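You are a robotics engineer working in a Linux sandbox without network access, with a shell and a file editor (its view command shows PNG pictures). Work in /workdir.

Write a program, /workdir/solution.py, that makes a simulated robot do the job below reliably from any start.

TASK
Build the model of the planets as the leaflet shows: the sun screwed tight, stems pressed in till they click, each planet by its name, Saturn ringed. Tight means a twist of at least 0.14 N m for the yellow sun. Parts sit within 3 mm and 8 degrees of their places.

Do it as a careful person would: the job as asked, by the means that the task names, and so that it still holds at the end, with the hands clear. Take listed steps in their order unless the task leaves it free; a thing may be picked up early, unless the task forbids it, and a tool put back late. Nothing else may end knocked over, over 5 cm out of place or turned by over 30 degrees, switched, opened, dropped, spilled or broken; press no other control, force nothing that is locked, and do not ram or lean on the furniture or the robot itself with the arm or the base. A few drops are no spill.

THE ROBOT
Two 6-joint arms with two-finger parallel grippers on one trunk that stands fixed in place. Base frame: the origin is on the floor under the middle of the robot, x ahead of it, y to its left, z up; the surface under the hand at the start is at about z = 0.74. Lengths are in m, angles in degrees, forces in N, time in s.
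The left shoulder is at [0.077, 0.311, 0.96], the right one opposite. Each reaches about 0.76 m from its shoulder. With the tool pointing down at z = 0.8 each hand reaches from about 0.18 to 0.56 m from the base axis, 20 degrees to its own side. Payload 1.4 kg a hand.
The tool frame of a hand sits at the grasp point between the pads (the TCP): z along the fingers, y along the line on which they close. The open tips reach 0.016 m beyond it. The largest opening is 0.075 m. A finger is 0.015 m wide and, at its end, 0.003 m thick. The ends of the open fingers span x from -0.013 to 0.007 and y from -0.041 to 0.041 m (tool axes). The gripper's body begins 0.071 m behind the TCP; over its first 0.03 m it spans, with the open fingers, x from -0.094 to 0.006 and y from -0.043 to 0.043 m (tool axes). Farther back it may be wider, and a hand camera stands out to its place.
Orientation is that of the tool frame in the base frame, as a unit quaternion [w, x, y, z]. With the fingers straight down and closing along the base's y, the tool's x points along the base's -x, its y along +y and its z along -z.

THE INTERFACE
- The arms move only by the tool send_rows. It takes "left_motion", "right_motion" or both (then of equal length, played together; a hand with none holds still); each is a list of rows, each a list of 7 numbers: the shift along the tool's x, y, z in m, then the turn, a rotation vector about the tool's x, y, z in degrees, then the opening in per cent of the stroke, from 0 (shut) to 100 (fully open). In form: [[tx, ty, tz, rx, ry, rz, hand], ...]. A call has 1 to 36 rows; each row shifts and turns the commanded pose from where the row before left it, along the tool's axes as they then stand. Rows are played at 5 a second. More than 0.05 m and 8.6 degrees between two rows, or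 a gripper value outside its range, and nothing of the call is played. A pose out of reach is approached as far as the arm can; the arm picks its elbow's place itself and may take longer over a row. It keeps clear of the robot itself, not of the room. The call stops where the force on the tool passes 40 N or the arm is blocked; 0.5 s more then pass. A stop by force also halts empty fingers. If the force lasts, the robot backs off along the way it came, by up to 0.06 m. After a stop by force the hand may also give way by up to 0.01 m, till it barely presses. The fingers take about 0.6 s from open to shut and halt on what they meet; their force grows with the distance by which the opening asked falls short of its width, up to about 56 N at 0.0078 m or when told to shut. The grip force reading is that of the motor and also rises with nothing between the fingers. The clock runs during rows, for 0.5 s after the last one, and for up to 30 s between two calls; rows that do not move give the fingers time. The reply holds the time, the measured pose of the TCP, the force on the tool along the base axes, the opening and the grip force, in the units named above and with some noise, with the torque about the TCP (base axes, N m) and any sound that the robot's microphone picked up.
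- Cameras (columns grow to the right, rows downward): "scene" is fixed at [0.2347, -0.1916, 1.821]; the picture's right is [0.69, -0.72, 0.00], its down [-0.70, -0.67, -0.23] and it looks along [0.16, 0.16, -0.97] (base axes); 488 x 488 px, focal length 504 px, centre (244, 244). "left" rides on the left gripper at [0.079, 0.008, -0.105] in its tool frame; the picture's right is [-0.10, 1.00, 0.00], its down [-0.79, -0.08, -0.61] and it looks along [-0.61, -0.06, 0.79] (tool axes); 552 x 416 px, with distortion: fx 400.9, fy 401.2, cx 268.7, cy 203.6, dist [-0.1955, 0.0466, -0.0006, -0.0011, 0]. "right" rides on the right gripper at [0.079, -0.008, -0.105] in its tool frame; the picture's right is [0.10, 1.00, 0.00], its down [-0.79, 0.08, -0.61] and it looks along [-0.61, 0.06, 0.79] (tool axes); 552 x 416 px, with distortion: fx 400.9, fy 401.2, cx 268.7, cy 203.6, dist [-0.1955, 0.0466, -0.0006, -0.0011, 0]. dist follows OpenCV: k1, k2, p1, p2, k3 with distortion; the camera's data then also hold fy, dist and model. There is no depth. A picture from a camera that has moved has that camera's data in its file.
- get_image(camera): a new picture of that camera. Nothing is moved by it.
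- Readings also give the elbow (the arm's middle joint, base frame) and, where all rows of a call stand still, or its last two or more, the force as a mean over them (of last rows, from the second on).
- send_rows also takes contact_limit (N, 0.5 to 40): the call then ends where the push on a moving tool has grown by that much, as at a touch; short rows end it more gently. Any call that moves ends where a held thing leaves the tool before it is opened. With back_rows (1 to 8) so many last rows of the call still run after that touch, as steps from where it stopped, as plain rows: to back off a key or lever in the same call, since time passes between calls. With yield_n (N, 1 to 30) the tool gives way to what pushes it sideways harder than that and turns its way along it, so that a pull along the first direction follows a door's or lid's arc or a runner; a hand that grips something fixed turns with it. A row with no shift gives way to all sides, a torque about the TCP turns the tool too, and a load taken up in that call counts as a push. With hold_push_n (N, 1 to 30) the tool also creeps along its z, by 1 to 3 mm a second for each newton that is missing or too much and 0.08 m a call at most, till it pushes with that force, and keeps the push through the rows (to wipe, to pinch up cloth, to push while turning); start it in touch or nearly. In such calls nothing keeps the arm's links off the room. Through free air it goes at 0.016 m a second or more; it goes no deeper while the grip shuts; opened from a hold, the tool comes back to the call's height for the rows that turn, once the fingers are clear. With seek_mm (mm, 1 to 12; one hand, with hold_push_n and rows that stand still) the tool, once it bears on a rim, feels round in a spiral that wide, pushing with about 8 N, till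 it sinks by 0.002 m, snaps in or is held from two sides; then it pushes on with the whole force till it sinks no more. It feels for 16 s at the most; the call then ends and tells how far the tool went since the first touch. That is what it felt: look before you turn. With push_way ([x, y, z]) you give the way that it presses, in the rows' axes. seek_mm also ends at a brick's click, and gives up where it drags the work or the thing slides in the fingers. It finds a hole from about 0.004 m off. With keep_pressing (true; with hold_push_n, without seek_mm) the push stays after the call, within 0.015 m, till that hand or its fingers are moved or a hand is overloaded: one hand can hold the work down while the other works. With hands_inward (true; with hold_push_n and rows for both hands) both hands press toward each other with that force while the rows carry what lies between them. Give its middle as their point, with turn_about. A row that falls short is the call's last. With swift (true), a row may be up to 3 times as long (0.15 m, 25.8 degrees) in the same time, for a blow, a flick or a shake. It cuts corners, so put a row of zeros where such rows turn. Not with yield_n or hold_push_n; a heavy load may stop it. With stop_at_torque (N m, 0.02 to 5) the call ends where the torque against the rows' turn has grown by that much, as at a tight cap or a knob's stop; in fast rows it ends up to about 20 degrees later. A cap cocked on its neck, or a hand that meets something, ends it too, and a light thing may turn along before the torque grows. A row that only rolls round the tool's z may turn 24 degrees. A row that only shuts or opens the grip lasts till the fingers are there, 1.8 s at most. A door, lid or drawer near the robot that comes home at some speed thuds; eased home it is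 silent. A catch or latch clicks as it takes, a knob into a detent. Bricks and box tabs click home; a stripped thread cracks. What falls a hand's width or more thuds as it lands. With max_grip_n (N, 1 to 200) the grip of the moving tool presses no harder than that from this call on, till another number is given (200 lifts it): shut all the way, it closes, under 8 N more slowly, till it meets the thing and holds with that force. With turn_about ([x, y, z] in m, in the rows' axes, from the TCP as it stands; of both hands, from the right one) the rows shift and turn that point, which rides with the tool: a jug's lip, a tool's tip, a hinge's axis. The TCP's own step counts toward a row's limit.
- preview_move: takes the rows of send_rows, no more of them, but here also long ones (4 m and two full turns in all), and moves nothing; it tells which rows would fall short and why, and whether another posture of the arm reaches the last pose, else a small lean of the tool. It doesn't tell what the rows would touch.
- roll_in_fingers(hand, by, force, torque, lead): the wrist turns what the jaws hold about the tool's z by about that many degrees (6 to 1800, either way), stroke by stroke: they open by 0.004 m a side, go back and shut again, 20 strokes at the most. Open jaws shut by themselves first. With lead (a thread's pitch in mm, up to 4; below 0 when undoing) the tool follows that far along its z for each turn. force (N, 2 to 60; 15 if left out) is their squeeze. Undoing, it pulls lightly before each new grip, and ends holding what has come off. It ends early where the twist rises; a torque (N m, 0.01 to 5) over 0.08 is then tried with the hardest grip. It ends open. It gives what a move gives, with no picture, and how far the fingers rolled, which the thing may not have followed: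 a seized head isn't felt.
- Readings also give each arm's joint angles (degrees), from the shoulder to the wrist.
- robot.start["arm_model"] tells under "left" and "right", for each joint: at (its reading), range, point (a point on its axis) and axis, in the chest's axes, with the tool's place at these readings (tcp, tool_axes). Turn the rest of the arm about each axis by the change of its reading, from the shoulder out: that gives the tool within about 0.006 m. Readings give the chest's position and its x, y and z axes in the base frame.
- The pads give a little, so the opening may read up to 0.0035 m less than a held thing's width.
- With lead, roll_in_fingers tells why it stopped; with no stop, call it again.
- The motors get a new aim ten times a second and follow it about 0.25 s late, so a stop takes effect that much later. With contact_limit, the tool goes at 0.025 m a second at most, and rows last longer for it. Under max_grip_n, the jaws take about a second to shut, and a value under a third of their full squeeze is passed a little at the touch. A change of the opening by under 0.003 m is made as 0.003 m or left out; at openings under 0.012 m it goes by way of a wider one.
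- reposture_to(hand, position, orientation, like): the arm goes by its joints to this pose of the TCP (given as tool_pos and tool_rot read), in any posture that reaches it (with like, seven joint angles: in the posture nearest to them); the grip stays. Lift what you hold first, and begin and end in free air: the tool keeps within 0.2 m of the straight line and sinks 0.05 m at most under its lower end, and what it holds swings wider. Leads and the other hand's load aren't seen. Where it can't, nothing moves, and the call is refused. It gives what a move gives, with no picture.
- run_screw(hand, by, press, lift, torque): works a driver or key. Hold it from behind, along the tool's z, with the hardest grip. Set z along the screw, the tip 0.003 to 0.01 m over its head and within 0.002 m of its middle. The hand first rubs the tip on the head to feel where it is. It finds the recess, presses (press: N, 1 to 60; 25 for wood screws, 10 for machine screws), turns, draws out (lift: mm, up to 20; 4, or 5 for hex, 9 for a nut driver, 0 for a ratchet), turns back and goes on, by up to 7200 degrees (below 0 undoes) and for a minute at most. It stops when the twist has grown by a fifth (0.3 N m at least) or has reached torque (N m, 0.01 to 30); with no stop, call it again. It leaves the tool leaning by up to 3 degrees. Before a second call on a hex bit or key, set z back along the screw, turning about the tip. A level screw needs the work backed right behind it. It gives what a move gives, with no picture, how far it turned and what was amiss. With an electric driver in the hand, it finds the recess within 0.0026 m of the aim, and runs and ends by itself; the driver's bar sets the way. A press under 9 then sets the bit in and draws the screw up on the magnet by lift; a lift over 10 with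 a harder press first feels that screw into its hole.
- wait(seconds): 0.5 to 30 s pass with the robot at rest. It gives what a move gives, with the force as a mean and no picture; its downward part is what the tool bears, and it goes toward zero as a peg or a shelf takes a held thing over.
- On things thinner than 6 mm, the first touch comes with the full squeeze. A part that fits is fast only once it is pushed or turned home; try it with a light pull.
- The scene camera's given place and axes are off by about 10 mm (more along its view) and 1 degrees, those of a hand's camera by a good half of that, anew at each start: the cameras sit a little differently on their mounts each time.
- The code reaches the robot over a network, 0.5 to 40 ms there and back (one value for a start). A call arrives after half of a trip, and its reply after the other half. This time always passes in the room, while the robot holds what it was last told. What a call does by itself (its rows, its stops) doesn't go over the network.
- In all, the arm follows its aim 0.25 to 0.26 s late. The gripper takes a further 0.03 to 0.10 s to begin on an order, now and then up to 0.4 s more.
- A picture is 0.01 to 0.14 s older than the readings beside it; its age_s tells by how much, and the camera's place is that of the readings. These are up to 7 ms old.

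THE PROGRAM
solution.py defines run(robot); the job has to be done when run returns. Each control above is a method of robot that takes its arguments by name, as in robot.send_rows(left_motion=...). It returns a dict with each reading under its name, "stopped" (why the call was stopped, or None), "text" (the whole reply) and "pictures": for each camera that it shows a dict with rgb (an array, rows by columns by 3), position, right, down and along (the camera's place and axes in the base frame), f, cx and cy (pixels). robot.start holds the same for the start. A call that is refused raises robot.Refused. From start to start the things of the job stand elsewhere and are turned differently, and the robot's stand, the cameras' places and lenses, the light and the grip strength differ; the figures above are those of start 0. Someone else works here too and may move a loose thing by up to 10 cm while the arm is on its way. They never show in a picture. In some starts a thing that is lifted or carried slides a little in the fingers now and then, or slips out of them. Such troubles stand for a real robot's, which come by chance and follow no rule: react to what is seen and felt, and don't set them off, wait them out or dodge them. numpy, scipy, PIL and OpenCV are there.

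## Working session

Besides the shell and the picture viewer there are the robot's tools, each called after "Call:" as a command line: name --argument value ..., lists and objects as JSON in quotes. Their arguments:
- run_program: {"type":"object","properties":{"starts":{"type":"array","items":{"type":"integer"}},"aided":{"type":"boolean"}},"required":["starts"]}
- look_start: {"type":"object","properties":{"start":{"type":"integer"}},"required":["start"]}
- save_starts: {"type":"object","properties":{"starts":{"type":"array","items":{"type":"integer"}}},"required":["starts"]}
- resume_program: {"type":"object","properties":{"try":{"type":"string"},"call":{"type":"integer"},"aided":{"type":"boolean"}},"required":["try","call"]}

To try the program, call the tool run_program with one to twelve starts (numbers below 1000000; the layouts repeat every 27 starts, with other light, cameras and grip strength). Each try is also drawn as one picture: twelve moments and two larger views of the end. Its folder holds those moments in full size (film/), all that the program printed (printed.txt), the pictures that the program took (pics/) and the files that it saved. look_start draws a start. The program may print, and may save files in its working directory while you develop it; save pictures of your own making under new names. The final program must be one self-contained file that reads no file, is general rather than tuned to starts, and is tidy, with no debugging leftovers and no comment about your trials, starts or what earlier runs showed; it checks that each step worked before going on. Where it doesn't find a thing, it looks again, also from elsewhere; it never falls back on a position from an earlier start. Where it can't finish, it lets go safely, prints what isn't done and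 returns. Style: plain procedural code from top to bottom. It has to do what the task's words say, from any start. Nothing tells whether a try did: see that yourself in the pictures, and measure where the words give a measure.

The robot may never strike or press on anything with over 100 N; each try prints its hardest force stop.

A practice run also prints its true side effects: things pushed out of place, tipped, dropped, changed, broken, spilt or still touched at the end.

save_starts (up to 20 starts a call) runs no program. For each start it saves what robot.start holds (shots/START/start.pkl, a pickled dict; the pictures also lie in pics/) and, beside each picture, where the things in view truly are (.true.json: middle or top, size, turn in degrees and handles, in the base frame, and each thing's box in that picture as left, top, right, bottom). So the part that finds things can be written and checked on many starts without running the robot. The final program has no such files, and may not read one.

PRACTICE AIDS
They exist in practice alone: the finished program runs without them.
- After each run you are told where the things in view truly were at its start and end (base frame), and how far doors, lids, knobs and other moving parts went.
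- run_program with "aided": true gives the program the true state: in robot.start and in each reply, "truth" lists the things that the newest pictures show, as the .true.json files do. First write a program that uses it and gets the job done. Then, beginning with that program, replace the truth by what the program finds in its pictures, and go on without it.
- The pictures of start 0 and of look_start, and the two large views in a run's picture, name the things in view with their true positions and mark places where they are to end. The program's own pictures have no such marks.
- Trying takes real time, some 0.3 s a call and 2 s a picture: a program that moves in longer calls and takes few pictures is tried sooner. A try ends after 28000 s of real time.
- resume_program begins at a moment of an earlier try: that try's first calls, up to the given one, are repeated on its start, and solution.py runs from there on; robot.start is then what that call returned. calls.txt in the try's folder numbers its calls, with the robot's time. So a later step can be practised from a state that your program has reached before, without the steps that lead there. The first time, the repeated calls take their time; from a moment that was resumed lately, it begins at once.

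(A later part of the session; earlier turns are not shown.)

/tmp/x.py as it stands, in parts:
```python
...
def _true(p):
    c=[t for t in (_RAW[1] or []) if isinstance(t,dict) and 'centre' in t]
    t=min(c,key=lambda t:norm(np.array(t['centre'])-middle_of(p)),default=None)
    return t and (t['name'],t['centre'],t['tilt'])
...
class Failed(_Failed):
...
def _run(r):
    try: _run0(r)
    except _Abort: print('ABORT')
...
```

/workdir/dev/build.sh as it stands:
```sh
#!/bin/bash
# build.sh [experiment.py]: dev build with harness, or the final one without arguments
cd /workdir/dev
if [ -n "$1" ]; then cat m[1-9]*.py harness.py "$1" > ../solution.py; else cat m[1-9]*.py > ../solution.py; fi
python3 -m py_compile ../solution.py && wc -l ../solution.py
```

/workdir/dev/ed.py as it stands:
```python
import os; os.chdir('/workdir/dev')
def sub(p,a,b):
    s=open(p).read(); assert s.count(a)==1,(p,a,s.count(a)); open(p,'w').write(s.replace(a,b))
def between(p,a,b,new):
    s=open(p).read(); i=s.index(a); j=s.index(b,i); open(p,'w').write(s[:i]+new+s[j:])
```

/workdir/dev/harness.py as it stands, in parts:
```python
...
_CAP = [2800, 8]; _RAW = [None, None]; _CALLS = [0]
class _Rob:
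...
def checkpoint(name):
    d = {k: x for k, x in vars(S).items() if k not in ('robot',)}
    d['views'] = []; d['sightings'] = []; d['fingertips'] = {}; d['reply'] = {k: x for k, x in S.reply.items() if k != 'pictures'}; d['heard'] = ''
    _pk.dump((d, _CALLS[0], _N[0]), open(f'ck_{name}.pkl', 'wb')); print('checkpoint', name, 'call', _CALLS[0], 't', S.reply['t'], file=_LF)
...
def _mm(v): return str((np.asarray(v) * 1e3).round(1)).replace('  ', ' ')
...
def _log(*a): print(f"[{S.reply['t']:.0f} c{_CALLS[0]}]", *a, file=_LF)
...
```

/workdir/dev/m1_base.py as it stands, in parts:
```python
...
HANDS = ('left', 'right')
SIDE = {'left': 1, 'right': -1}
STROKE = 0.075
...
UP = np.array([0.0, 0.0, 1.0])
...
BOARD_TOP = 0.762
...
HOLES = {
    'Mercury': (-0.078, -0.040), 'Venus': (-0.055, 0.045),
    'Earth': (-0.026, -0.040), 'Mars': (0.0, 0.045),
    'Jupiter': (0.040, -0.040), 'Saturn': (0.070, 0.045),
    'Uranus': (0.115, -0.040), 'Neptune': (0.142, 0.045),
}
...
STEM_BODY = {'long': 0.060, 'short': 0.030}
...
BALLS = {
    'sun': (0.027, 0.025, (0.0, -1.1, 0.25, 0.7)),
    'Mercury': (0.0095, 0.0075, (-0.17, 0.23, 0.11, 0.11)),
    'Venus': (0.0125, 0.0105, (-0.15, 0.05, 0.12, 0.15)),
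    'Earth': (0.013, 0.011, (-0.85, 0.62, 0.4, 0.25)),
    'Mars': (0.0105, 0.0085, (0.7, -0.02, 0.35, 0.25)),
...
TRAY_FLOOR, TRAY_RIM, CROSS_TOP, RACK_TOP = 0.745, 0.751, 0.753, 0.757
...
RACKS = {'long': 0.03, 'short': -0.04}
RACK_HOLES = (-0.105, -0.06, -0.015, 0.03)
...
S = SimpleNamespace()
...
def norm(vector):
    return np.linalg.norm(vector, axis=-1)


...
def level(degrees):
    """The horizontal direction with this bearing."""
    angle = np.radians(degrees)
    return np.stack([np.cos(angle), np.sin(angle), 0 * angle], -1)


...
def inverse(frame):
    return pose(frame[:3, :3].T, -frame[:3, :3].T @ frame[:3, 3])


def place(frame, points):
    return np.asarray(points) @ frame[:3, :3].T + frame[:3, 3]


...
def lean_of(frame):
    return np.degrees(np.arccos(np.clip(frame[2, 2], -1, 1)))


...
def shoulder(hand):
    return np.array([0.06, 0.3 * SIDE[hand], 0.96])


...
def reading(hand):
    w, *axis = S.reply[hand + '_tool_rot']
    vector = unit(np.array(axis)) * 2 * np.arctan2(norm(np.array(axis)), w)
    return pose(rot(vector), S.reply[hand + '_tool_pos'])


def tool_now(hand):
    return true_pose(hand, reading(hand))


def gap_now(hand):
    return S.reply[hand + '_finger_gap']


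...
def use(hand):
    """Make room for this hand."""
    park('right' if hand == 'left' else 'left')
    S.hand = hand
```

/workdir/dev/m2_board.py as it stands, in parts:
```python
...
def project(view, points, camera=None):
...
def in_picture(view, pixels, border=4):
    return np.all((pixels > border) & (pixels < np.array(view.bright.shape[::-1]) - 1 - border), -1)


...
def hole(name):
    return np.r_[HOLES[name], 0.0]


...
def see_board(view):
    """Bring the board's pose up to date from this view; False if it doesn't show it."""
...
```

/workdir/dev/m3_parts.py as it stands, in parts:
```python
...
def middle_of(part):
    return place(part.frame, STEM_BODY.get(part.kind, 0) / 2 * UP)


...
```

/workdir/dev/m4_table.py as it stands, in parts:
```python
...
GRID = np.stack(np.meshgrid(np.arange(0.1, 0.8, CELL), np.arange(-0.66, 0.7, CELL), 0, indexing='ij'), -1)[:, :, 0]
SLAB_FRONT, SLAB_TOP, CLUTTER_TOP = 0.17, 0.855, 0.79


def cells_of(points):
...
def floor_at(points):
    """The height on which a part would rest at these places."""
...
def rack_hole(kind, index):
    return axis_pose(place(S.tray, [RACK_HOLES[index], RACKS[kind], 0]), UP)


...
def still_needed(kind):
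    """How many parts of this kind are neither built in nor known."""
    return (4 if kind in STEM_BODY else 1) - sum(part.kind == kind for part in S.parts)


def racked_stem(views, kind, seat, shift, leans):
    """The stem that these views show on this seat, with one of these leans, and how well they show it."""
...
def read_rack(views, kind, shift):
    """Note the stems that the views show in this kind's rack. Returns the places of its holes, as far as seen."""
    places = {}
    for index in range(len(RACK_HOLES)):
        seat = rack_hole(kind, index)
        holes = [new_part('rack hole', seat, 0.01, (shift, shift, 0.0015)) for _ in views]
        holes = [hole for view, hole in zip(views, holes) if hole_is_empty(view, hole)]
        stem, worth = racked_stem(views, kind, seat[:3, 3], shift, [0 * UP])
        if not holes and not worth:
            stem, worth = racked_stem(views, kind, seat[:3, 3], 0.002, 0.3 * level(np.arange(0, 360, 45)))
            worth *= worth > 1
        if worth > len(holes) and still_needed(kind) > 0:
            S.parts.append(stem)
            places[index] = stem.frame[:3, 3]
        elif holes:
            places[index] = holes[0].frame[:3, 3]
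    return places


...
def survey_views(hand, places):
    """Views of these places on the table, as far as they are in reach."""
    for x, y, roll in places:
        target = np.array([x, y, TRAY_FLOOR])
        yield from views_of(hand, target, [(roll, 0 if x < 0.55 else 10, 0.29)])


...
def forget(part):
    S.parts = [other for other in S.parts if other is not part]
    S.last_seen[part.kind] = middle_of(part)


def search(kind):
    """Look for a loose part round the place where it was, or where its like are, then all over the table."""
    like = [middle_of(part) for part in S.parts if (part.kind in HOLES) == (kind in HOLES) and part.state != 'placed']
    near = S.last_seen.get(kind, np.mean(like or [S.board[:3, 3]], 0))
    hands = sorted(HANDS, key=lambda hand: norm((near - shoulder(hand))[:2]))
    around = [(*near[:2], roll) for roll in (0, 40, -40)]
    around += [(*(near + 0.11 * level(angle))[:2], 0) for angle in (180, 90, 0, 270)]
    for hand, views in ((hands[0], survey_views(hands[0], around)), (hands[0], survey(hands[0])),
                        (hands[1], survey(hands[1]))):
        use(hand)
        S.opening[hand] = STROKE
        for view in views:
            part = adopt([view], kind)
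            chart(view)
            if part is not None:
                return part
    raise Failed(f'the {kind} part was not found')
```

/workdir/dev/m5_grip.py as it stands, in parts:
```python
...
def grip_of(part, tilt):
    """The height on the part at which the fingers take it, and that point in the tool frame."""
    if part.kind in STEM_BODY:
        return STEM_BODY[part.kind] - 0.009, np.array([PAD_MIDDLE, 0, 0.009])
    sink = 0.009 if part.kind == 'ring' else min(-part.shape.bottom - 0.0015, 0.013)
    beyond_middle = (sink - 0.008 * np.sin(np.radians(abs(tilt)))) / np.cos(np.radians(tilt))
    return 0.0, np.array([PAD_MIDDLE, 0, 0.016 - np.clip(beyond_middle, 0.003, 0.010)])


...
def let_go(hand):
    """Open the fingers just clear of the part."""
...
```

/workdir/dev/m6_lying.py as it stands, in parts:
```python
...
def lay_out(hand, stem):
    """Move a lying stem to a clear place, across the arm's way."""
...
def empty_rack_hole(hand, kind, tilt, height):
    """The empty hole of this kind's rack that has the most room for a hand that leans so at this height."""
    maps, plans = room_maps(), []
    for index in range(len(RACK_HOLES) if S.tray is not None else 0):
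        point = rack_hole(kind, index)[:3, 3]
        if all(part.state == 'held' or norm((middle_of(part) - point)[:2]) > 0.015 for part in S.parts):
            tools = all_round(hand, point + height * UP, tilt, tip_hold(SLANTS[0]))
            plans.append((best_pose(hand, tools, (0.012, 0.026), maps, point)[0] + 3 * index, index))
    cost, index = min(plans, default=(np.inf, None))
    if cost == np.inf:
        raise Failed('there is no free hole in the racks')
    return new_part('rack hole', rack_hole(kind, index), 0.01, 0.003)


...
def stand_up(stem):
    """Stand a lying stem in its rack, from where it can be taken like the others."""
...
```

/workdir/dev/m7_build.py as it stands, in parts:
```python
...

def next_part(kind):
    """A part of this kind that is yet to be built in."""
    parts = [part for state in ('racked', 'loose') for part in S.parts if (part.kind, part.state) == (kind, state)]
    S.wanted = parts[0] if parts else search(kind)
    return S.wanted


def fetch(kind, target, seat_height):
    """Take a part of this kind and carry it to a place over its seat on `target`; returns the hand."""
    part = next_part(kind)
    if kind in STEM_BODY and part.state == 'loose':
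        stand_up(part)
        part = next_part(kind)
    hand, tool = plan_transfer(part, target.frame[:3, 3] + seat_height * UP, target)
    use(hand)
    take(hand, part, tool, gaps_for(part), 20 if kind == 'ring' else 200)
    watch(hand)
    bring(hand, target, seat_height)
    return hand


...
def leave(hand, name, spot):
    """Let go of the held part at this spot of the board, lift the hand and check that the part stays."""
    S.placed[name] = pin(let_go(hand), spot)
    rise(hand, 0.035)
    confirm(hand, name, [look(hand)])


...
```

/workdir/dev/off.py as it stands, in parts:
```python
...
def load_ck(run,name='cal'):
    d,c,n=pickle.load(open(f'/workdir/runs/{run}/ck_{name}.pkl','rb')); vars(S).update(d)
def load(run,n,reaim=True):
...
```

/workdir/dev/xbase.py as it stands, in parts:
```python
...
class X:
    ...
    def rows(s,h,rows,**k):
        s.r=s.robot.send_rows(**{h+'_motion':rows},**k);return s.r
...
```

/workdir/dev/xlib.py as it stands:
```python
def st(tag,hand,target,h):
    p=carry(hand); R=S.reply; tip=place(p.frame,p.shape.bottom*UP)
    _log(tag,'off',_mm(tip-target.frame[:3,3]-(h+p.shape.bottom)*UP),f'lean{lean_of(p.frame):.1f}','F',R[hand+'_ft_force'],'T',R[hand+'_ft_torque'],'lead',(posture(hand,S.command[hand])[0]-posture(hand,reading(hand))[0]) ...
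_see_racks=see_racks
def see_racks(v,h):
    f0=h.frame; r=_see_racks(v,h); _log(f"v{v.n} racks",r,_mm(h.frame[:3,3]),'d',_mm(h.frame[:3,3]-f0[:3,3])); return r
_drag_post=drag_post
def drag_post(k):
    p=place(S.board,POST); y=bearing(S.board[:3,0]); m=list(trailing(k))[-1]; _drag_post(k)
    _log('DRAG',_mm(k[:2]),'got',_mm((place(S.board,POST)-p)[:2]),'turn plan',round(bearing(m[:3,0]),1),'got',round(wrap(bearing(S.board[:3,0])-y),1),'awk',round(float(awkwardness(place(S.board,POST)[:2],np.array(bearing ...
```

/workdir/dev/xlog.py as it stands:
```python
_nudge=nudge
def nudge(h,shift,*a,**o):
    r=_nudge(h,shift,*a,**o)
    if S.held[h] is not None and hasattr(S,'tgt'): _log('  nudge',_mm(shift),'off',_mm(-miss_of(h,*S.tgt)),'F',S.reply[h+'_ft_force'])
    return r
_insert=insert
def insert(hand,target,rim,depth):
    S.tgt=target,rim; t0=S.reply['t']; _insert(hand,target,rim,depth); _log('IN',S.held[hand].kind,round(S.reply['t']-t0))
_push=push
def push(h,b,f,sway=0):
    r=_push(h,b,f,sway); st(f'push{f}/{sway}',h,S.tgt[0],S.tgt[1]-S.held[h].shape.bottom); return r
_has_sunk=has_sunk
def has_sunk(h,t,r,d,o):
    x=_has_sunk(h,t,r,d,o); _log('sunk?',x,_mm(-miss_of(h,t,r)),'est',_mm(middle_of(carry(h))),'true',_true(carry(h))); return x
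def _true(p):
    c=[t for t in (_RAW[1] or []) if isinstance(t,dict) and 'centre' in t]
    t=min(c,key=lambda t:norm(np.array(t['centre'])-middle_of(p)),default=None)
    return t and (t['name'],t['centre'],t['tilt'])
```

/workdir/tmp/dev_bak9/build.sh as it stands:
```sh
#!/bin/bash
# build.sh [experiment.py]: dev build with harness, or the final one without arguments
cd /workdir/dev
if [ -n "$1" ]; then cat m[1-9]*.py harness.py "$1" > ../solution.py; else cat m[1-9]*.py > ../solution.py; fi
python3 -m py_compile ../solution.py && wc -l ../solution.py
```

```bash
cd /workdir/dev; cat > /tmp/e2.py <<'E'
exec(open('/workdir/dev/ed.py').read())
sub('m4_table.py','''SLAB_FRONT, SLAB_TOP, CLUTTER_TOP = 0.17, 0.855, 0.79
''','''SLAB_FRONT, SLAB_TOP, CLUTTER_TOP = 0.17, 0.855, 0.79
LEANS = 0.3 * level(np.arange(0, 360, 45))
''')
sub('m4_table.py','''seat[:3, 3], 0.002, 0.3 * level(np.arange(0, 360, 45)))''','''seat[:3, 3], 0.002, LEANS)''')
between('m4_table.py','def search(kind)','    for hand, views in ((hands[0]','''def vacant(seat):
    return all(part.state == 'held' or norm((middle_of(part) - seat)[:2]) > 0.015 for part in S.parts)


def standing_stem(hand, kind, near):
    """A stem of this kind that has dropped into a hole near this place, or None."""
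    seats = [place(S.board, hole(name)) for name in HOLES]
    seats += [rack_hole(row, index)[:3, 3] for row in RACKS for index in range(len(RACK_HOLES)) if S.tray is not None]
    for seat in seats:
        if vacant(seat) and norm((seat - near)[:2]) < 0.03:
            views = list(survey_views(hand, [(*seat[:2], roll) for roll in (-35, 0, 35)]))
            stem, worth = racked_stem(views, kind, seat + 0.002 * UP, 0.002, [0 * UP, *LEANS])
            if worth > 1:
                return stem
    return None


def search(kind):
    """Look for a part round the place where it was, or where its like are, then all over the table."""
    like = [middle_of(part) for part in S.parts if (part.kind in HOLES) == (kind in HOLES) and part.state != 'placed']
    near = S.last_seen.get(kind, np.mean(like or [S.board[:3, 3]], 0))
    hands = sorted(HANDS, key=lambda hand: norm((near - shoulder(hand))[:2]))
    use(hands[0])
    stem = standing_stem(hands[0], kind, near) if kind in STEM_BODY else None
    if stem is not None:
        S.parts.append(stem)
        return stem
    around = [(*near[:2], roll) for roll in (0, 40, -40)]
    around += [(*(near + 0.11 * level(angle))[:2], 0) for angle in (180, 90, 0, 270)]
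''')
sub('m4_table.py','''        use(hand)
        S.opening[hand] = STROKE
        for view in views:
            part = adopt''','''        use(hand)
        for view in views:
            part = adopt''')
sub('m4_table.py','''    """Views of these places on the table, as far as they are in reach."""
''','''    """Views of these places on the table through the open fingers, as far as they are in reach."""
    S.opening[hand] = STROKE
''')
sub('m6_lying.py','''        if all(part.state == 'held' or norm((middle_of(part) - point)[:2]) > 0.015 for part in S.parts):
''','''        if vacant(point):
''')
between('m7_build.py','def next_part','    hand, tool = plan_transfer','''def on_board(part):
    return floor_at(middle_of(part)) == BOARD_TOP


def next_part(kind):
    """The part of this kind that is to be built in next: first one that is in the way, last one that lies loose."""
    if still_needed(kind) > 0:
        with suppress(Failed):
            search(kind)
    parts = [part for part in S.parts if part.kind == kind and part.state in ('racked', 'loose')]
    if not parts:
        raise Failed(f'the {kind} part was not found')
    S.wanted = min(parts, key=lambda part: (not on_board(part), part.state == 'loose'))
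    return S.wanted


def fetch(kind, target, seat_height):
    """Take a part of this kind and carry it to a place over its seat on `target`; returns the hand."""
    part = next_part(kind)
    if kind in STEM_BODY and part.state == 'loose' and on_board(part):
        use('left')
        lay_out('left', part)
        part = next_part(kind)
    if kind in STEM_BODY and part.state == 'loose':
        stand_up(part)
        part = next_part(kind)
''')
sub('m5_grip.py','''    sink = 0.009 if part.kind == 'ring' else min(-part.shape.bottom - 0.0015, 0.013)
''','''    sink = np.clip(-part.shape.bottom - 0.0015, 0.0015, 0.013)
    if part.kind == 'ring' and floor_at(middle_of(part)) == CROSS_TOP:
        sink = 0.009
''')
sub('m5_grip.py','np.clip(beyond_middle, 0.003, 0.010)','np.clip(beyond_middle, min(sink, 0.003), 0.010)')
sub('m8_begin.py','''            let_go(hand)
        if S.held[hand] is None:''','''            forget(let_go(hand))
        if S.held[hand] is None:''')
E
python3 /tmp/e2.py; cat > /tmp/t2.py <<'E'
exec(open('/workdir/dev/off.py').read())
run='052_start175'; load_ck(run,'screw_sun')
for n in range(55,80):
    d=pickle.load(open(f'/workdir/runs/{run}/v{n:03d}.pkl','rb'))
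    if 600<d['t']<660: print(n,round(d['t']),d['who'])
vs=[]
for n in range(60,200):
    d=pickle.load(open(f'/workdir/runs/{run}/v{n:03d}.pkl','rb'))
    if 610<d['t']<850 and ('bring' in d['who'] or 'views_of' in d['who']):
        v=load(run,n); seat=place(S.board,hole('Venus'))
        if in_picture(v,project(v,seat+0.06*UP)) and in_picture(v,project(v,seat)) and see_board(v):
            t0=time.time()
            for nm in ('Venus','Mars'):
                s,w=racked_stem([v],'long',place(S.board,hole(nm))+0.002*UP,0.002,[0*UP,*LEANS]); print(n,round(d['t']),v.hand,nm,round(w,2),round(lean_of(s.frame)),(place(inverse(S.board),s.frame[:3,3])-hole(nm))*1e3,round(time.time()-t0,1))
E
python3 /tmp/t2.py
```

```text
88 635 left Venus 0.0 0 [0.0404 0.7183 0.8606] 0.9
88 635 left Mars 0.0 0 [-0.0004  0.0081  2.    ] 1.8
119 721 left Venus 0.5 17 [-0.7931 -6.0714  2.0186] 0.9
119 721 left Mars 0.0 0 [0.0003 0.0068 2.    ] 1.8
120 723 left Venus 0.59 13 [-0.8518 -0.4217  1.3881] 1.0
120 723 left Mars 0.0 0 [0.0004 0.0089 2.    ] 1.9
121 752 right Venus 0.56 12 [-0.1767  0.0882  0.8479] 0.9
121 752 right Mars 0.0 0 [-0.0002 -0.0033  2.    ] 1.9
122 754 right Venus 0.69 16 [-0.3367  0.2885  1.5409] 0.9
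122 754 right Mars 0.0 0 [-0.0086 -0.0065  2.    ] 1.8
131 784 left Venus 0.81 0 [-0.7166  0.24    1.7293] 1.0
131 784 left Mars 0.0 0 [0.004  0.0062 2.    ] 1.9
132 786 left Venus 0.92 0 [-0.7849  0.6368  1.3619] 0.8
132 786 left Mars 0.0 0 [-0.0083  0.0101  2.    ] 1.6
137 801 left Venus 0.77 0 [-0.2588  0.9027  1.0331] 1.0
137 801 left Mars 0.0 0 [0.     0.0096 2.    ] 2.1
```

```bash
cd /workdir/dev; cat > xdrop.py <<'E'
# dev only: let chosen parts fall at a random moment of their first carry
import os,glob,json
_PLAN={}; _DROP=[]; _RNG=[None]
def _layout(robot):
    b=[t for t in robot.start.get('truth',[]) if 'size' in t and max(t['size'])>0.33 and 'centre' in t and abs(max(t['size'])-0.34)<0.01]
    best=(9,None)
    for l in range(27):
        for t in json.load(open(glob.glob(f'/workdir/shots/{l}/pics/*scene*.true.json')[0]))['things']:
            for c in b:
                if t['name']==c['name']: best=min(best,(float(norm(np.array(t['centre'])-c['centre'])),l))
    return best[1]
_take2=take
def take(hand,part,tool,gaps,force):
    _take2(hand,part,tool,gaps,force); _DROP.clear()
    n=_PLAN.get(part.kind)
    if n is not None:
        _PLAN[part.kind]=n-1
        if n==0: _DROP.append(int(_RNG[0].integers(0,38)))
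_send2=send
def send(hand,rows,**o):
    if _DROP and S.held[hand] is not None:
        if _DROP[0]<len(rows):
            k=_DROP.pop(); op=min(100*(gap_now(hand)+0.009)/STROKE,100); z=[np.zeros(6)]*3
            R=[[*map(float,r),0] for r in rows[:k]][-30:]+[[*map(float,r),op] for r in (list(rows)+z)[k:k+3]]
            S.reply=S.robot.send_rows(**{hand+'_motion':R})
            S.reply=S.robot.send_rows(**{hand+'_motion':[[0]*7]*2})
            S.reply['stopped']='injected'; S.command[hand]=reading(hand)
            _log('DROPPED',S.held[hand].kind,_mm(tool_now(hand)[:3,3])); return False
        _DROP[0]-=len(rows)
    return _send2(hand,rows,**o)
_search=search
def search(kind):
    t0=S.reply['t']; p=_search(kind); _log('FOUND',kind,p.state,_mm(middle_of(p)),round(lean_of(p.frame)),round(S.reply['t']-t0),'s',_true(p))
    if kind in BALLS and _true(p) and _true(p)[2]>15: _log('ON ITS SIDE',kind); checkpoint('side_'+kind); raise _Skip()
    return p
class _Skip(Exception): pass
_persist2=persist
_SKIPPED=[]
def persist(step,*a):
    if (step,a) in _SKIPPED: return True
    try: return _persist2(step,*a)
    except _Skip: _SKIPPED.append((step,a)); return True
def run(robot):
    l=_layout(robot); _log('layout',l,os.getcwd()); _RNG[0]=np.random.default_rng(l)
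    if l not in (23,24,25):
        _CAP[:]=[3300,30]
        _PLAN.update({'long':l%4,'short':l%3,'ring':0})
        _PLAN.update({k:0 for k in (['Venus','Mars','Neptune','Mercury','Earth','Jupiter','Uranus']+['sun']*(l%3==0))})
    _run(_Rob(robot))
E
python3 - <<'E'
import json,glob
for l in (23,24,25):
    print([(t['name'],t.get('size'),t.get('centre'),t.get('turn',t.get('yaw'))) for t in json.load(open(glob.glob(f'/workdir/shots/{l}/pics/*scene*.true.json')[0]))['things'] if max(t.get('size',[0]))>0.3])
E
cat xlib.py xlog.py xfull.py xdrop.py > /tmp/x.py; ./build.sh /tmp/x.py
```

```text
[('planet board', [0.34, 0.16, 0.061], [0.472, 0.03, 0.77], -176.0)]
[('planet board', [0.34, 0.16, 0.061], [0.501, 0.068, 0.77], -94.0)]
[('planet board', [0.34, 0.16, 0.061], [0.49, 0.123, 0.77], -176.0)]
2671 ../solution.py
```

Call:
run_program --starts '[185,186,187,190,192,195]' --aided true

```text
start 185: the program crashed; ended at 0 s after 0 calls; force stops 0; side effects: none; picture: runs/053_start185/film.png
truly, at the start (base frame, m): planet board middle [0.472, 0.03, 0.77], turned -176.0 degrees; grey planet middle [0.496, -0.256, 0.754], turned -94.0 degrees; cream planet middle [0.437, -0.172, 0.757], turned -94.0 degrees; blue planet middle [0.564, -0.26, 0.757], turned -94.0 degrees; red planet middle [0.502, -0.176, 0.755], turned -94.0 degrees; orange planet middle [0.641, -0.185, 0.766], turned -94.0 degrees; planet ring middle [0.633, 0.4, 0.755], turned -89.0 degrees; beige planet middle [0.636, -0.265, 0.762], turned -94.0 degrees; teal planet middle [0.432, -0.252, 0.76], turned -94.0 degrees; purple planet middle [0.569, -0.18, 0.759], turned -94.0 degrees; short silver stem middle [0.27, 0.26, 0.746], turned -130.0 degrees; long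 gold stem middle [0.436, 0.388, 0.786], turned -89.0 degrees; short silver stem middle [0.481, 0.318, 0.771], turned -89.0 degrees; long gold stem middle [0.481, 0.388, 0.786], turned -89.0 degrees; short silver stem middle [0.526, 0.319, 0.771], turned -89.0 degrees; long gold stem middle [0.526, 0.389, 0.786], turned -89.0 degrees
truly, at the end (base frame, m): planet board middle [0.472, 0.03, 0.77], turned -176.0 degrees; grey planet middle [0.496, -0.256, 0.754], turned -94.0 degrees; cream planet middle [0.437, -0.172, 0.757], turned -94.0 degrees; blue planet middle [0.564, -0.26, 0.757], turned -94.0 degrees; red planet middle [0.502, -0.176, 0.755], turned -94.0 degrees; orange planet middle [0.641, -0.185, 0.766], turned -94.0 degrees; planet ring middle [0.633, 0.4, 0.755], turned -89.0 degrees; beige planet middle [0.636, -0.265, 0.762], turned -94.0 degrees; teal planet middle [0.432, -0.252, 0.76], turned -94.0 degrees; purple planet middle [0.569, -0.18, 0.759], turned -94.0 degrees; short silver stem middle [0.27, 0.26, 0.746], turned -130.0 degrees; long gold stem middle [0.436, 0.388, 0.786], turned -89.0 degrees; short silver stem middle [0.481, 0.318, 0.771], turned -89.0 degrees; long gold stem middle [0.481, 0.388, 0.786], turned -89.0 degrees; short silver stem middle [0.526, 0.319, 0.771], turned -89.0 degrees; long gold stem middle [0.526, 0.389, 0.786], turned -89.0 degrees
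Traceback (most recent call last):
  File "solution.py", line 2666, in run
    l=_layout(robot); _log('layout',l,os.getcwd()); _RNG[0]=np.random.default_rng(l)
                      ~~~~^^^^^^^^^^^^^^^^^^^^^^^^
  File "solution.py", line 2515, in _log
    def _log(*a): print(f"[{S.reply['t']:.0f} c{_CALLS[0]}]", *a, file=_LF)
                            ^^^^^^^
AttributeError: 'types.SimpleNamespace' object has no attribute 'reply'

start 186: the program crashed; ended at 0 s after 0 calls; force stops 0; side effects: none; picture: runs/053_start186/film.png
truly, at the start (base frame, m): planet board middle [0.501, 0.068, 0.77], turned -94.0 degrees; grey planet middle [0.502, -0.256, 0.754], turned -88.0 degrees; cream planet middle [0.434, -0.178, 0.757], turned -88.0 degrees; blue planet middle [0.57, -0.254, 0.757], turned -88.0 degrees; red planet middle [0.499, -0.176, 0.755], turned -88.0 degrees; orange planet middle [0.639, -0.172, 0.766], turned -88.0 degrees; planet ring middle [0.633, 0.426, 0.755], turned -88.0 degrees; beige planet middle [0.642, -0.252, 0.762], turned -88.0 degrees; teal planet middle [0.437, -0.258, 0.76], turned -88.0 degrees; purple planet middle [0.567, -0.174, 0.759], turned -88.0 degrees; short silver stem middle [0.32, 0.294, 0.746], turned 93.0 degrees; long gold stem middle [0.437, 0.409, 0.786], turned -88.0 degrees; short silver stem middle [0.484, 0.341, 0.771], turned -88.0 degrees; long gold stem middle [0.482, 0.411, 0.786], turned -88.0 degrees; short silver stem middle [0.529, 0.343, 0.771], turned -88.0 degrees; long gold stem middle [0.527, 0.413, 0.786], turned -88.0 degrees
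truly, at the end (base frame, m): planet board middle [0.501, 0.068, 0.77], turned -94.0 degrees; grey planet middle [0.502, -0.256, 0.754], turned -88.0 degrees; cream planet middle [0.434, -0.178, 0.757], turned -88.0 degrees; blue planet middle [0.57, -0.254, 0.757], turned -88.0 degrees; red planet middle [0.499, -0.176, 0.755], turned -88.0 degrees; orange planet middle [0.639, -0.172, 0.766], turned -88.0 degrees; planet ring middle [0.633, 0.426, 0.755], turned -88.0 degrees; beige planet middle [0.642, -0.252, 0.762], turned -88.0 degrees; teal planet middle [0.437, -0.258, 0.76], turned -88.0 degrees; purple planet middle [0.567, -0.174, 0.759], turned -88.0 degrees; short silver stem middle [0.32, 0.294, 0.746], turned 93.0 degrees; long gold stem middle [0.437, 0.409, 0.786], turned -88.0 degrees; short silver stem middle [0.484, 0.341, 0.771], turned -88.0 degrees; long gold stem middle [0.482, 0.411, 0.786], turned -88.0 degrees; short silver stem middle [0.529, 0.343, 0.771], turned -88.0 degrees; long gold stem middle [0.527, 0.413, 0.786], turned -88.0 degrees
Traceback (most recent call last):
  File "solution.py", line 2666, in run
    l=_layout(robot); _log('layout',l,os.getcwd()); _RNG[0]=np.random.default_rng(l)
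                      ~~~~^^^^^^^^^^^^^^^^^^^^^^^^
  File "solution.py", line 2515, in _log
    def _log(*a): print(f"[{S.reply['t']:.0f} c{_CALLS[0]}]", *a, file=_LF)
                            ^^^^^^^
AttributeError: 'types.SimpleNamespace' object has no attribute 'reply'

start 187: the program crashed; ended at 0 s after 0 calls; force stops 0; side effects: none; picture: runs/053_start187/film.png
truly, at the start (base frame, m): planet board middle [0.49, 0.123, 0.77], turned -176.0 degrees; grey planet middle [0.501, -0.252, 0.754], turned -89.0 degrees; cream planet middle [0.436, -0.173, 0.757], turned -89.0 degrees; blue planet middle [0.569, -0.251, 0.757], turned -89.0 degrees; red planet middle [0.501, -0.172, 0.755], turned -89.0 degrees; orange planet middle [0.641, -0.17, 0.766], turned -89.0 degrees; planet ring middle [0.632, 0.41, 0.755], turned -90.0 degrees; beige planet middle [0.641, -0.25, 0.762], turned -89.0 degrees; teal planet middle [0.436, -0.253, 0.76], turned -89.0 degrees; purple planet middle [0.569, -0.171, 0.759], turned -89.0 degrees; short silver stem middle [0.316, 0.293, 0.746], turned 170.0 degrees; long gold stem middle [0.435, 0.4, 0.786], turned -90.0 degrees; short silver stem middle [0.48, 0.33, 0.771], turned -90.0 degrees; long gold stem middle [0.48, 0.4, 0.786], turned -90.0 degrees; short silver stem middle [0.525, 0.33, 0.771], turned -90.0 degrees; long gold stem middle [0.525, 0.4, 0.786], turned -90.0 degrees
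truly, at the end (base frame, m): planet board middle [0.49, 0.123, 0.77], turned -176.0 degrees; grey planet middle [0.501, -0.252, 0.754], turned -89.0 degrees; cream planet middle [0.436, -0.173, 0.757], turned -89.0 degrees; blue planet middle [0.569, -0.251, 0.757], turned -89.0 degrees; red planet middle [0.501, -0.172, 0.755], turned -89.0 degrees; orange planet middle [0.641, -0.17, 0.766], turned -89.0 degrees; planet ring middle [0.632, 0.41, 0.755], turned -90.0 degrees; beige planet middle [0.641, -0.25, 0.762], turned -89.0 degrees; teal planet middle [0.436, -0.253, 0.76], turned -89.0 degrees; purple planet middle [0.569, -0.171, 0.759], turned -89.0 degrees; short silver stem middle [0.316, 0.293, 0.746], turned 170.0 degrees; long gold stem middle [0.435, 0.4, 0.786], turned -90.0 degrees; short silver stem middle [0.48, 0.33, 0.771], turned -90.0 degrees; long gold stem middle [0.48, 0.4, 0.786], turned -90.0 degrees; short silver stem middle [0.525, 0.33, 0.771], turned -90.0 degrees; long gold stem middle [0.525, 0.4, 0.786], turned -90.0 degrees
Traceback (most recent call last):
  File "solution.py", line 2666, in run
    l=_layout(robot); _log('layout',l,os.getcwd()); _RNG[0]=np.random.default_rng(l)
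                      ~~~~^^^^^^^^^^^^^^^^^^^^^^^^
  File "solution.py", line 2515, in _log
    def _log(*a): print(f"[{S.reply['t']:.0f} c{_CALLS[0]}]", *a, file=_LF)
                            ^^^^^^^
AttributeError: 'types.SimpleNamespace' object has no attribute 'reply'

start 190: the program crashed; ended at 0 s after 0 calls; force stops 0; side effects: none; picture: runs/053_start190/film.png
truly, at the start (base frame, m): planet board middle [0.465, -0.035, 0.77], turned 137.0 degrees; grey planet middle [0.505, -0.35, 0.754], turned -90.0 degrees; cream planet middle [0.44, -0.27, 0.757], turned -90.0 degrees; blue planet middle [0.573, -0.35, 0.757], turned -90.0 degrees; red planet middle [0.505, -0.27, 0.755], turned -90.0 degrees; orange planet middle [0.645, -0.27, 0.766], turned -90.0 degrees; planet ring middle [0.634, 0.289, 0.755], turned -89.0 degrees; beige planet middle [0.645, -0.35, 0.762], turned -90.0 degrees; teal planet middle [0.44, -0.35, 0.76], turned -90.0 degrees; purple planet middle [0.573, -0.27, 0.759], turned -90.0 degrees; short silver stem middle [0.347, 0.221, 0.746], turned -128.0 degrees; long gold stem middle [0.437, 0.275, 0.786], turned -89.0 degrees; short silver stem middle [0.484, 0.206, 0.771], turned -89.0 degrees; long gold stem middle [0.482, 0.276, 0.786], turned -89.0 degrees; short silver stem middle [0.529, 0.207, 0.771], turned -89.0 degrees; long gold stem middle [0.527, 0.277, 0.786], turned -89.0 degrees
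truly, at the end (base frame, m): planet board middle [0.465, -0.035, 0.77], turned 137.0 degrees; grey planet middle [0.505, -0.35, 0.754], turned -90.0 degrees; cream planet middle [0.44, -0.27, 0.757], turned -90.0 degrees; blue planet middle [0.573, -0.35, 0.757], turned -90.0 degrees; red planet middle [0.505, -0.27, 0.755], turned -90.0 degrees; orange planet middle [0.645, -0.27, 0.766], turned -90.0 degrees; planet ring middle [0.634, 0.289, 0.755], turned -89.0 degrees; beige planet middle [0.645, -0.35, 0.762], turned -90.0 degrees; teal planet middle [0.44, -0.35, 0.76], turned -90.0 degrees; purple planet middle [0.573, -0.27, 0.759], turned -90.0 degrees; short silver stem middle [0.347, 0.221, 0.746], turned -128.0 degrees; long gold stem middle [0.437, 0.275, 0.786], turned -89.0 degrees; short silver stem middle [0.484, 0.206, 0.771], turned -89.0 degrees; long gold stem middle [0.482, 0.276, 0.786], turned -89.0 degrees; short silver stem middle [0.529, 0.207, 0.771], turned -89.0 degrees; long gold stem middle [0.527, 0.277, 0.786], turned -89.0 degrees
Traceback (most recent call last):
  File "solution.py", line 2666, in run
    l=_layout(robot); _log('layout',l,os.getcwd()); _RNG[0]=np.random.default_rng(l)
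                      ~~~~^^^^^^^^^^^^^^^^^^^^^^^^
  File "solution.py", line 2515, in _log
    def _log(*a): print(f"[{S.reply['t']:.0f} c{_CALLS[0]}]", *a, file=_LF)
                            ^^^^^^^
AttributeError: 'types.SimpleNamespace' object has no attribute 'reply'

start 192: the program crashed; ended at 0 s after 0 calls; force stops 0; side effects: none; picture: runs/053_start192/film.png
truly, at the start (base frame, m): planet board middle [0.515, 0.083, 0.77], turned -84.0 degrees; grey planet middle [0.513, -0.276, 0.754], turned -89.0 degrees; cream planet middle [0.447, -0.197, 0.757], turned -89.0 degrees; blue planet middle [0.581, -0.274, 0.757], turned -89.0 degrees; red planet middle [0.512, -0.196, 0.755], turned -89.0 degrees; orange planet middle [0.652, -0.193, 0.766], turned -89.0 degrees; planet ring middle [0.632, 0.41, 0.755], turned -90.0 degrees; beige planet middle [0.653, -0.273, 0.762], turned -89.0 degrees; teal planet middle [0.448, -0.277, 0.76], turned -89.0 degrees; purple planet middle [0.58, -0.194, 0.759], turned -89.0 degrees; short silver stem middle [0.391, 0.317, 0.749], turned 156.0 degrees; long gold stem middle [0.435, 0.4, 0.786], turned -90.0 degrees; short silver stem middle [0.48, 0.33, 0.771], turned -90.0 degrees; long gold stem middle [0.48, 0.4, 0.786], turned -90.0 degrees; short silver stem middle [0.525, 0.33, 0.771], turned -90.0 degrees; long gold stem middle [0.525, 0.4, 0.786], turned -90.0 degrees
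truly, at the end (base frame, m): planet board middle [0.515, 0.083, 0.77], turned -84.0 degrees; grey planet middle [0.513, -0.276, 0.754], turned -89.0 degrees; cream planet middle [0.447, -0.197, 0.757], turned -89.0 degrees; blue planet middle [0.581, -0.274, 0.757], turned -89.0 degrees; red planet middle [0.512, -0.196, 0.755], turned -89.0 degrees; orange planet middle [0.652, -0.193, 0.766], turned -89.0 degrees; planet ring middle [0.632, 0.41, 0.755], turned -90.0 degrees; beige planet middle [0.653, -0.273, 0.762], turned -89.0 degrees; teal planet middle [0.448, -0.277, 0.76], turned -89.0 degrees; purple planet middle [0.58, -0.194, 0.759], turned -89.0 degrees; short silver stem middle [0.391, 0.317, 0.749], turned 156.0 degrees; long gold stem middle [0.435, 0.4, 0.786], turned -90.0 degrees; short silver stem middle [0.48, 0.33, 0.771], turned -90.0 degrees; long gold stem middle [0.48, 0.4, 0.786], turned -90.0 degrees; short silver stem middle [0.525, 0.33, 0.771], turned -90.0 degrees; long gold stem middle [0.525, 0.4, 0.786], turned -90.0 degrees
Traceback (most recent call last):
  File "solution.py", line 2666, in run
    l=_layout(robot); _log('layout',l,os.getcwd()); _RNG[0]=np.random.default_rng(l)
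                      ~~~~^^^^^^^^^^^^^^^^^^^^^^^^
  File "solution.py", line 2515, in _log
    def _log(*a): print(f"[{S.reply['t']:.0f} c{_CALLS[0]}]", *a, file=_LF)
                            ^^^^^^^
AttributeError: 'types.SimpleNamespace' object has no attribute 'reply'

start 195: the program crashed; ended at 0 s after 0 calls; force stops 0; side effects: none; picture: runs/053_start195/film.png
truly, at the start (base frame, m): planet board middle [0.516, 0.033, 0.77], turned -64.0 degrees; grey planet middle [0.518, -0.331, 0.754], turned -93.0 degrees; cream planet middle [0.457, -0.248, 0.757], turned -93.0 degrees; blue planet middle [0.586, -0.334, 0.757], turned -93.0 degrees; red planet middle [0.522, -0.251, 0.755], turned -93.0 degrees; orange planet middle [0.662, -0.257, 0.766], turned -93.0 degrees; planet ring middle [0.632, 0.36, 0.755], turned -90.0 degrees; beige planet middle [0.658, -0.337, 0.762], turned -93.0 degrees; teal planet middle [0.453, -0.328, 0.76], turned -93.0 degrees; purple planet middle [0.59, -0.254, 0.759], turned -93.0 degrees; short silver stem middle [0.435, 0.28, 0.771], turned -90.0 degrees; long gold stem middle [0.435, 0.35, 0.786], turned -90.0 degrees; short silver stem middle [0.48, 0.28, 0.771], turned -90.0 degrees; long gold stem middle [0.48, 0.35, 0.786], turned -90.0 degrees; short silver stem middle [0.525, 0.28, 0.771], turned -90.0 degrees; long gold stem middle [0.525, 0.35, 0.786], turned -90.0 degrees
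truly, at the end (base frame, m): planet board middle [0.516, 0.033, 0.77], turned -64.0 degrees; grey planet middle [0.518, -0.331, 0.754], turned -93.0 degrees; cream planet middle [0.457, -0.248, 0.757], turned -93.0 degrees; blue planet middle [0.586, -0.334, 0.757], turned -93.0 degrees; red planet middle [0.522, -0.251, 0.755], turned -93.0 degrees; orange planet middle [0.662, -0.257, 0.766], turned -93.0 degrees; planet ring middle [0.632, 0.36, 0.755], turned -90.0 degrees; beige planet middle [0.658, -0.337, 0.762], turned -93.0 degrees; teal planet middle [0.453, -0.328, 0.76], turned -93.0 degrees; purple planet middle [0.59, -0.254, 0.759], turned -93.0 degrees; short silver stem middle [0.435, 0.28, 0.771], turned -90.0 degrees; long gold stem middle [0.435, 0.35, 0.786], turned -90.0 degrees; short silver stem middle [0.48, 0.28, 0.771], turned -90.0 degrees; long gold stem middle [0.48, 0.35, 0.786], turned -90.0 degrees; short silver stem middle [0.525, 0.28, 0.771], turned -90.0 degrees; long gold stem middle [0.525, 0.35, 0.786], turned -90.0 degrees
Traceback (most recent call last):
  File "solution.py", line 2666, in run
    l=_layout(robot); _log('layout',l,os.getcwd()); _RNG[0]=np.random.default_rng(l)
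                      ~~~~^^^^^^^^^^^^^^^^^^^^^^^^
  File "solution.py", line 2515, in _log
    def _log(*a): print(f"[{S.reply['t']:.0f} c{_CALLS[0]}]", *a, file=_LF)
                            ^^^^^^^
AttributeError: 'types.SimpleNamespace' object has no attribute 'reply'
```

```bash
cd /workdir/dev; sed -i "s/_log('layout',l,os.getcwd())/print('layout',l,file=_LF)/" xdrop.py; cat xlib.py xlog.py xfull.py xdrop.py > /tmp/x.py; ./build.sh /tmp/x.py; cat > dry.py <<'E'
# smoke test of solution.py up to its first robot call
import pickle,runpy,os,json,glob
os.makedirs('/tmp/dry',exist_ok=True); os.chdir('/tmp/dry')
class Stop(BaseException): pass
class R:
    start=pickle.load(open('/workdir/shots/3/start.pkl','rb'))
    class Refused(Exception): pass
    def send_rows(s,**a): raise Stop()
    get_image=send_rows
R.start['truth']=json.load(open(glob.glob('/workdir/shots/3/pics/*scene*.true.json')[0]))['things']
try: runpy.run_path('/workdir/solution.py')['run'](R())
except Stop: print('reached first call', open('log.txt').read() if os.path.exists('log.txt') else '')
E
python3 dry.py
```

```text
2671 ../solution.py
reached first call layout 3
```

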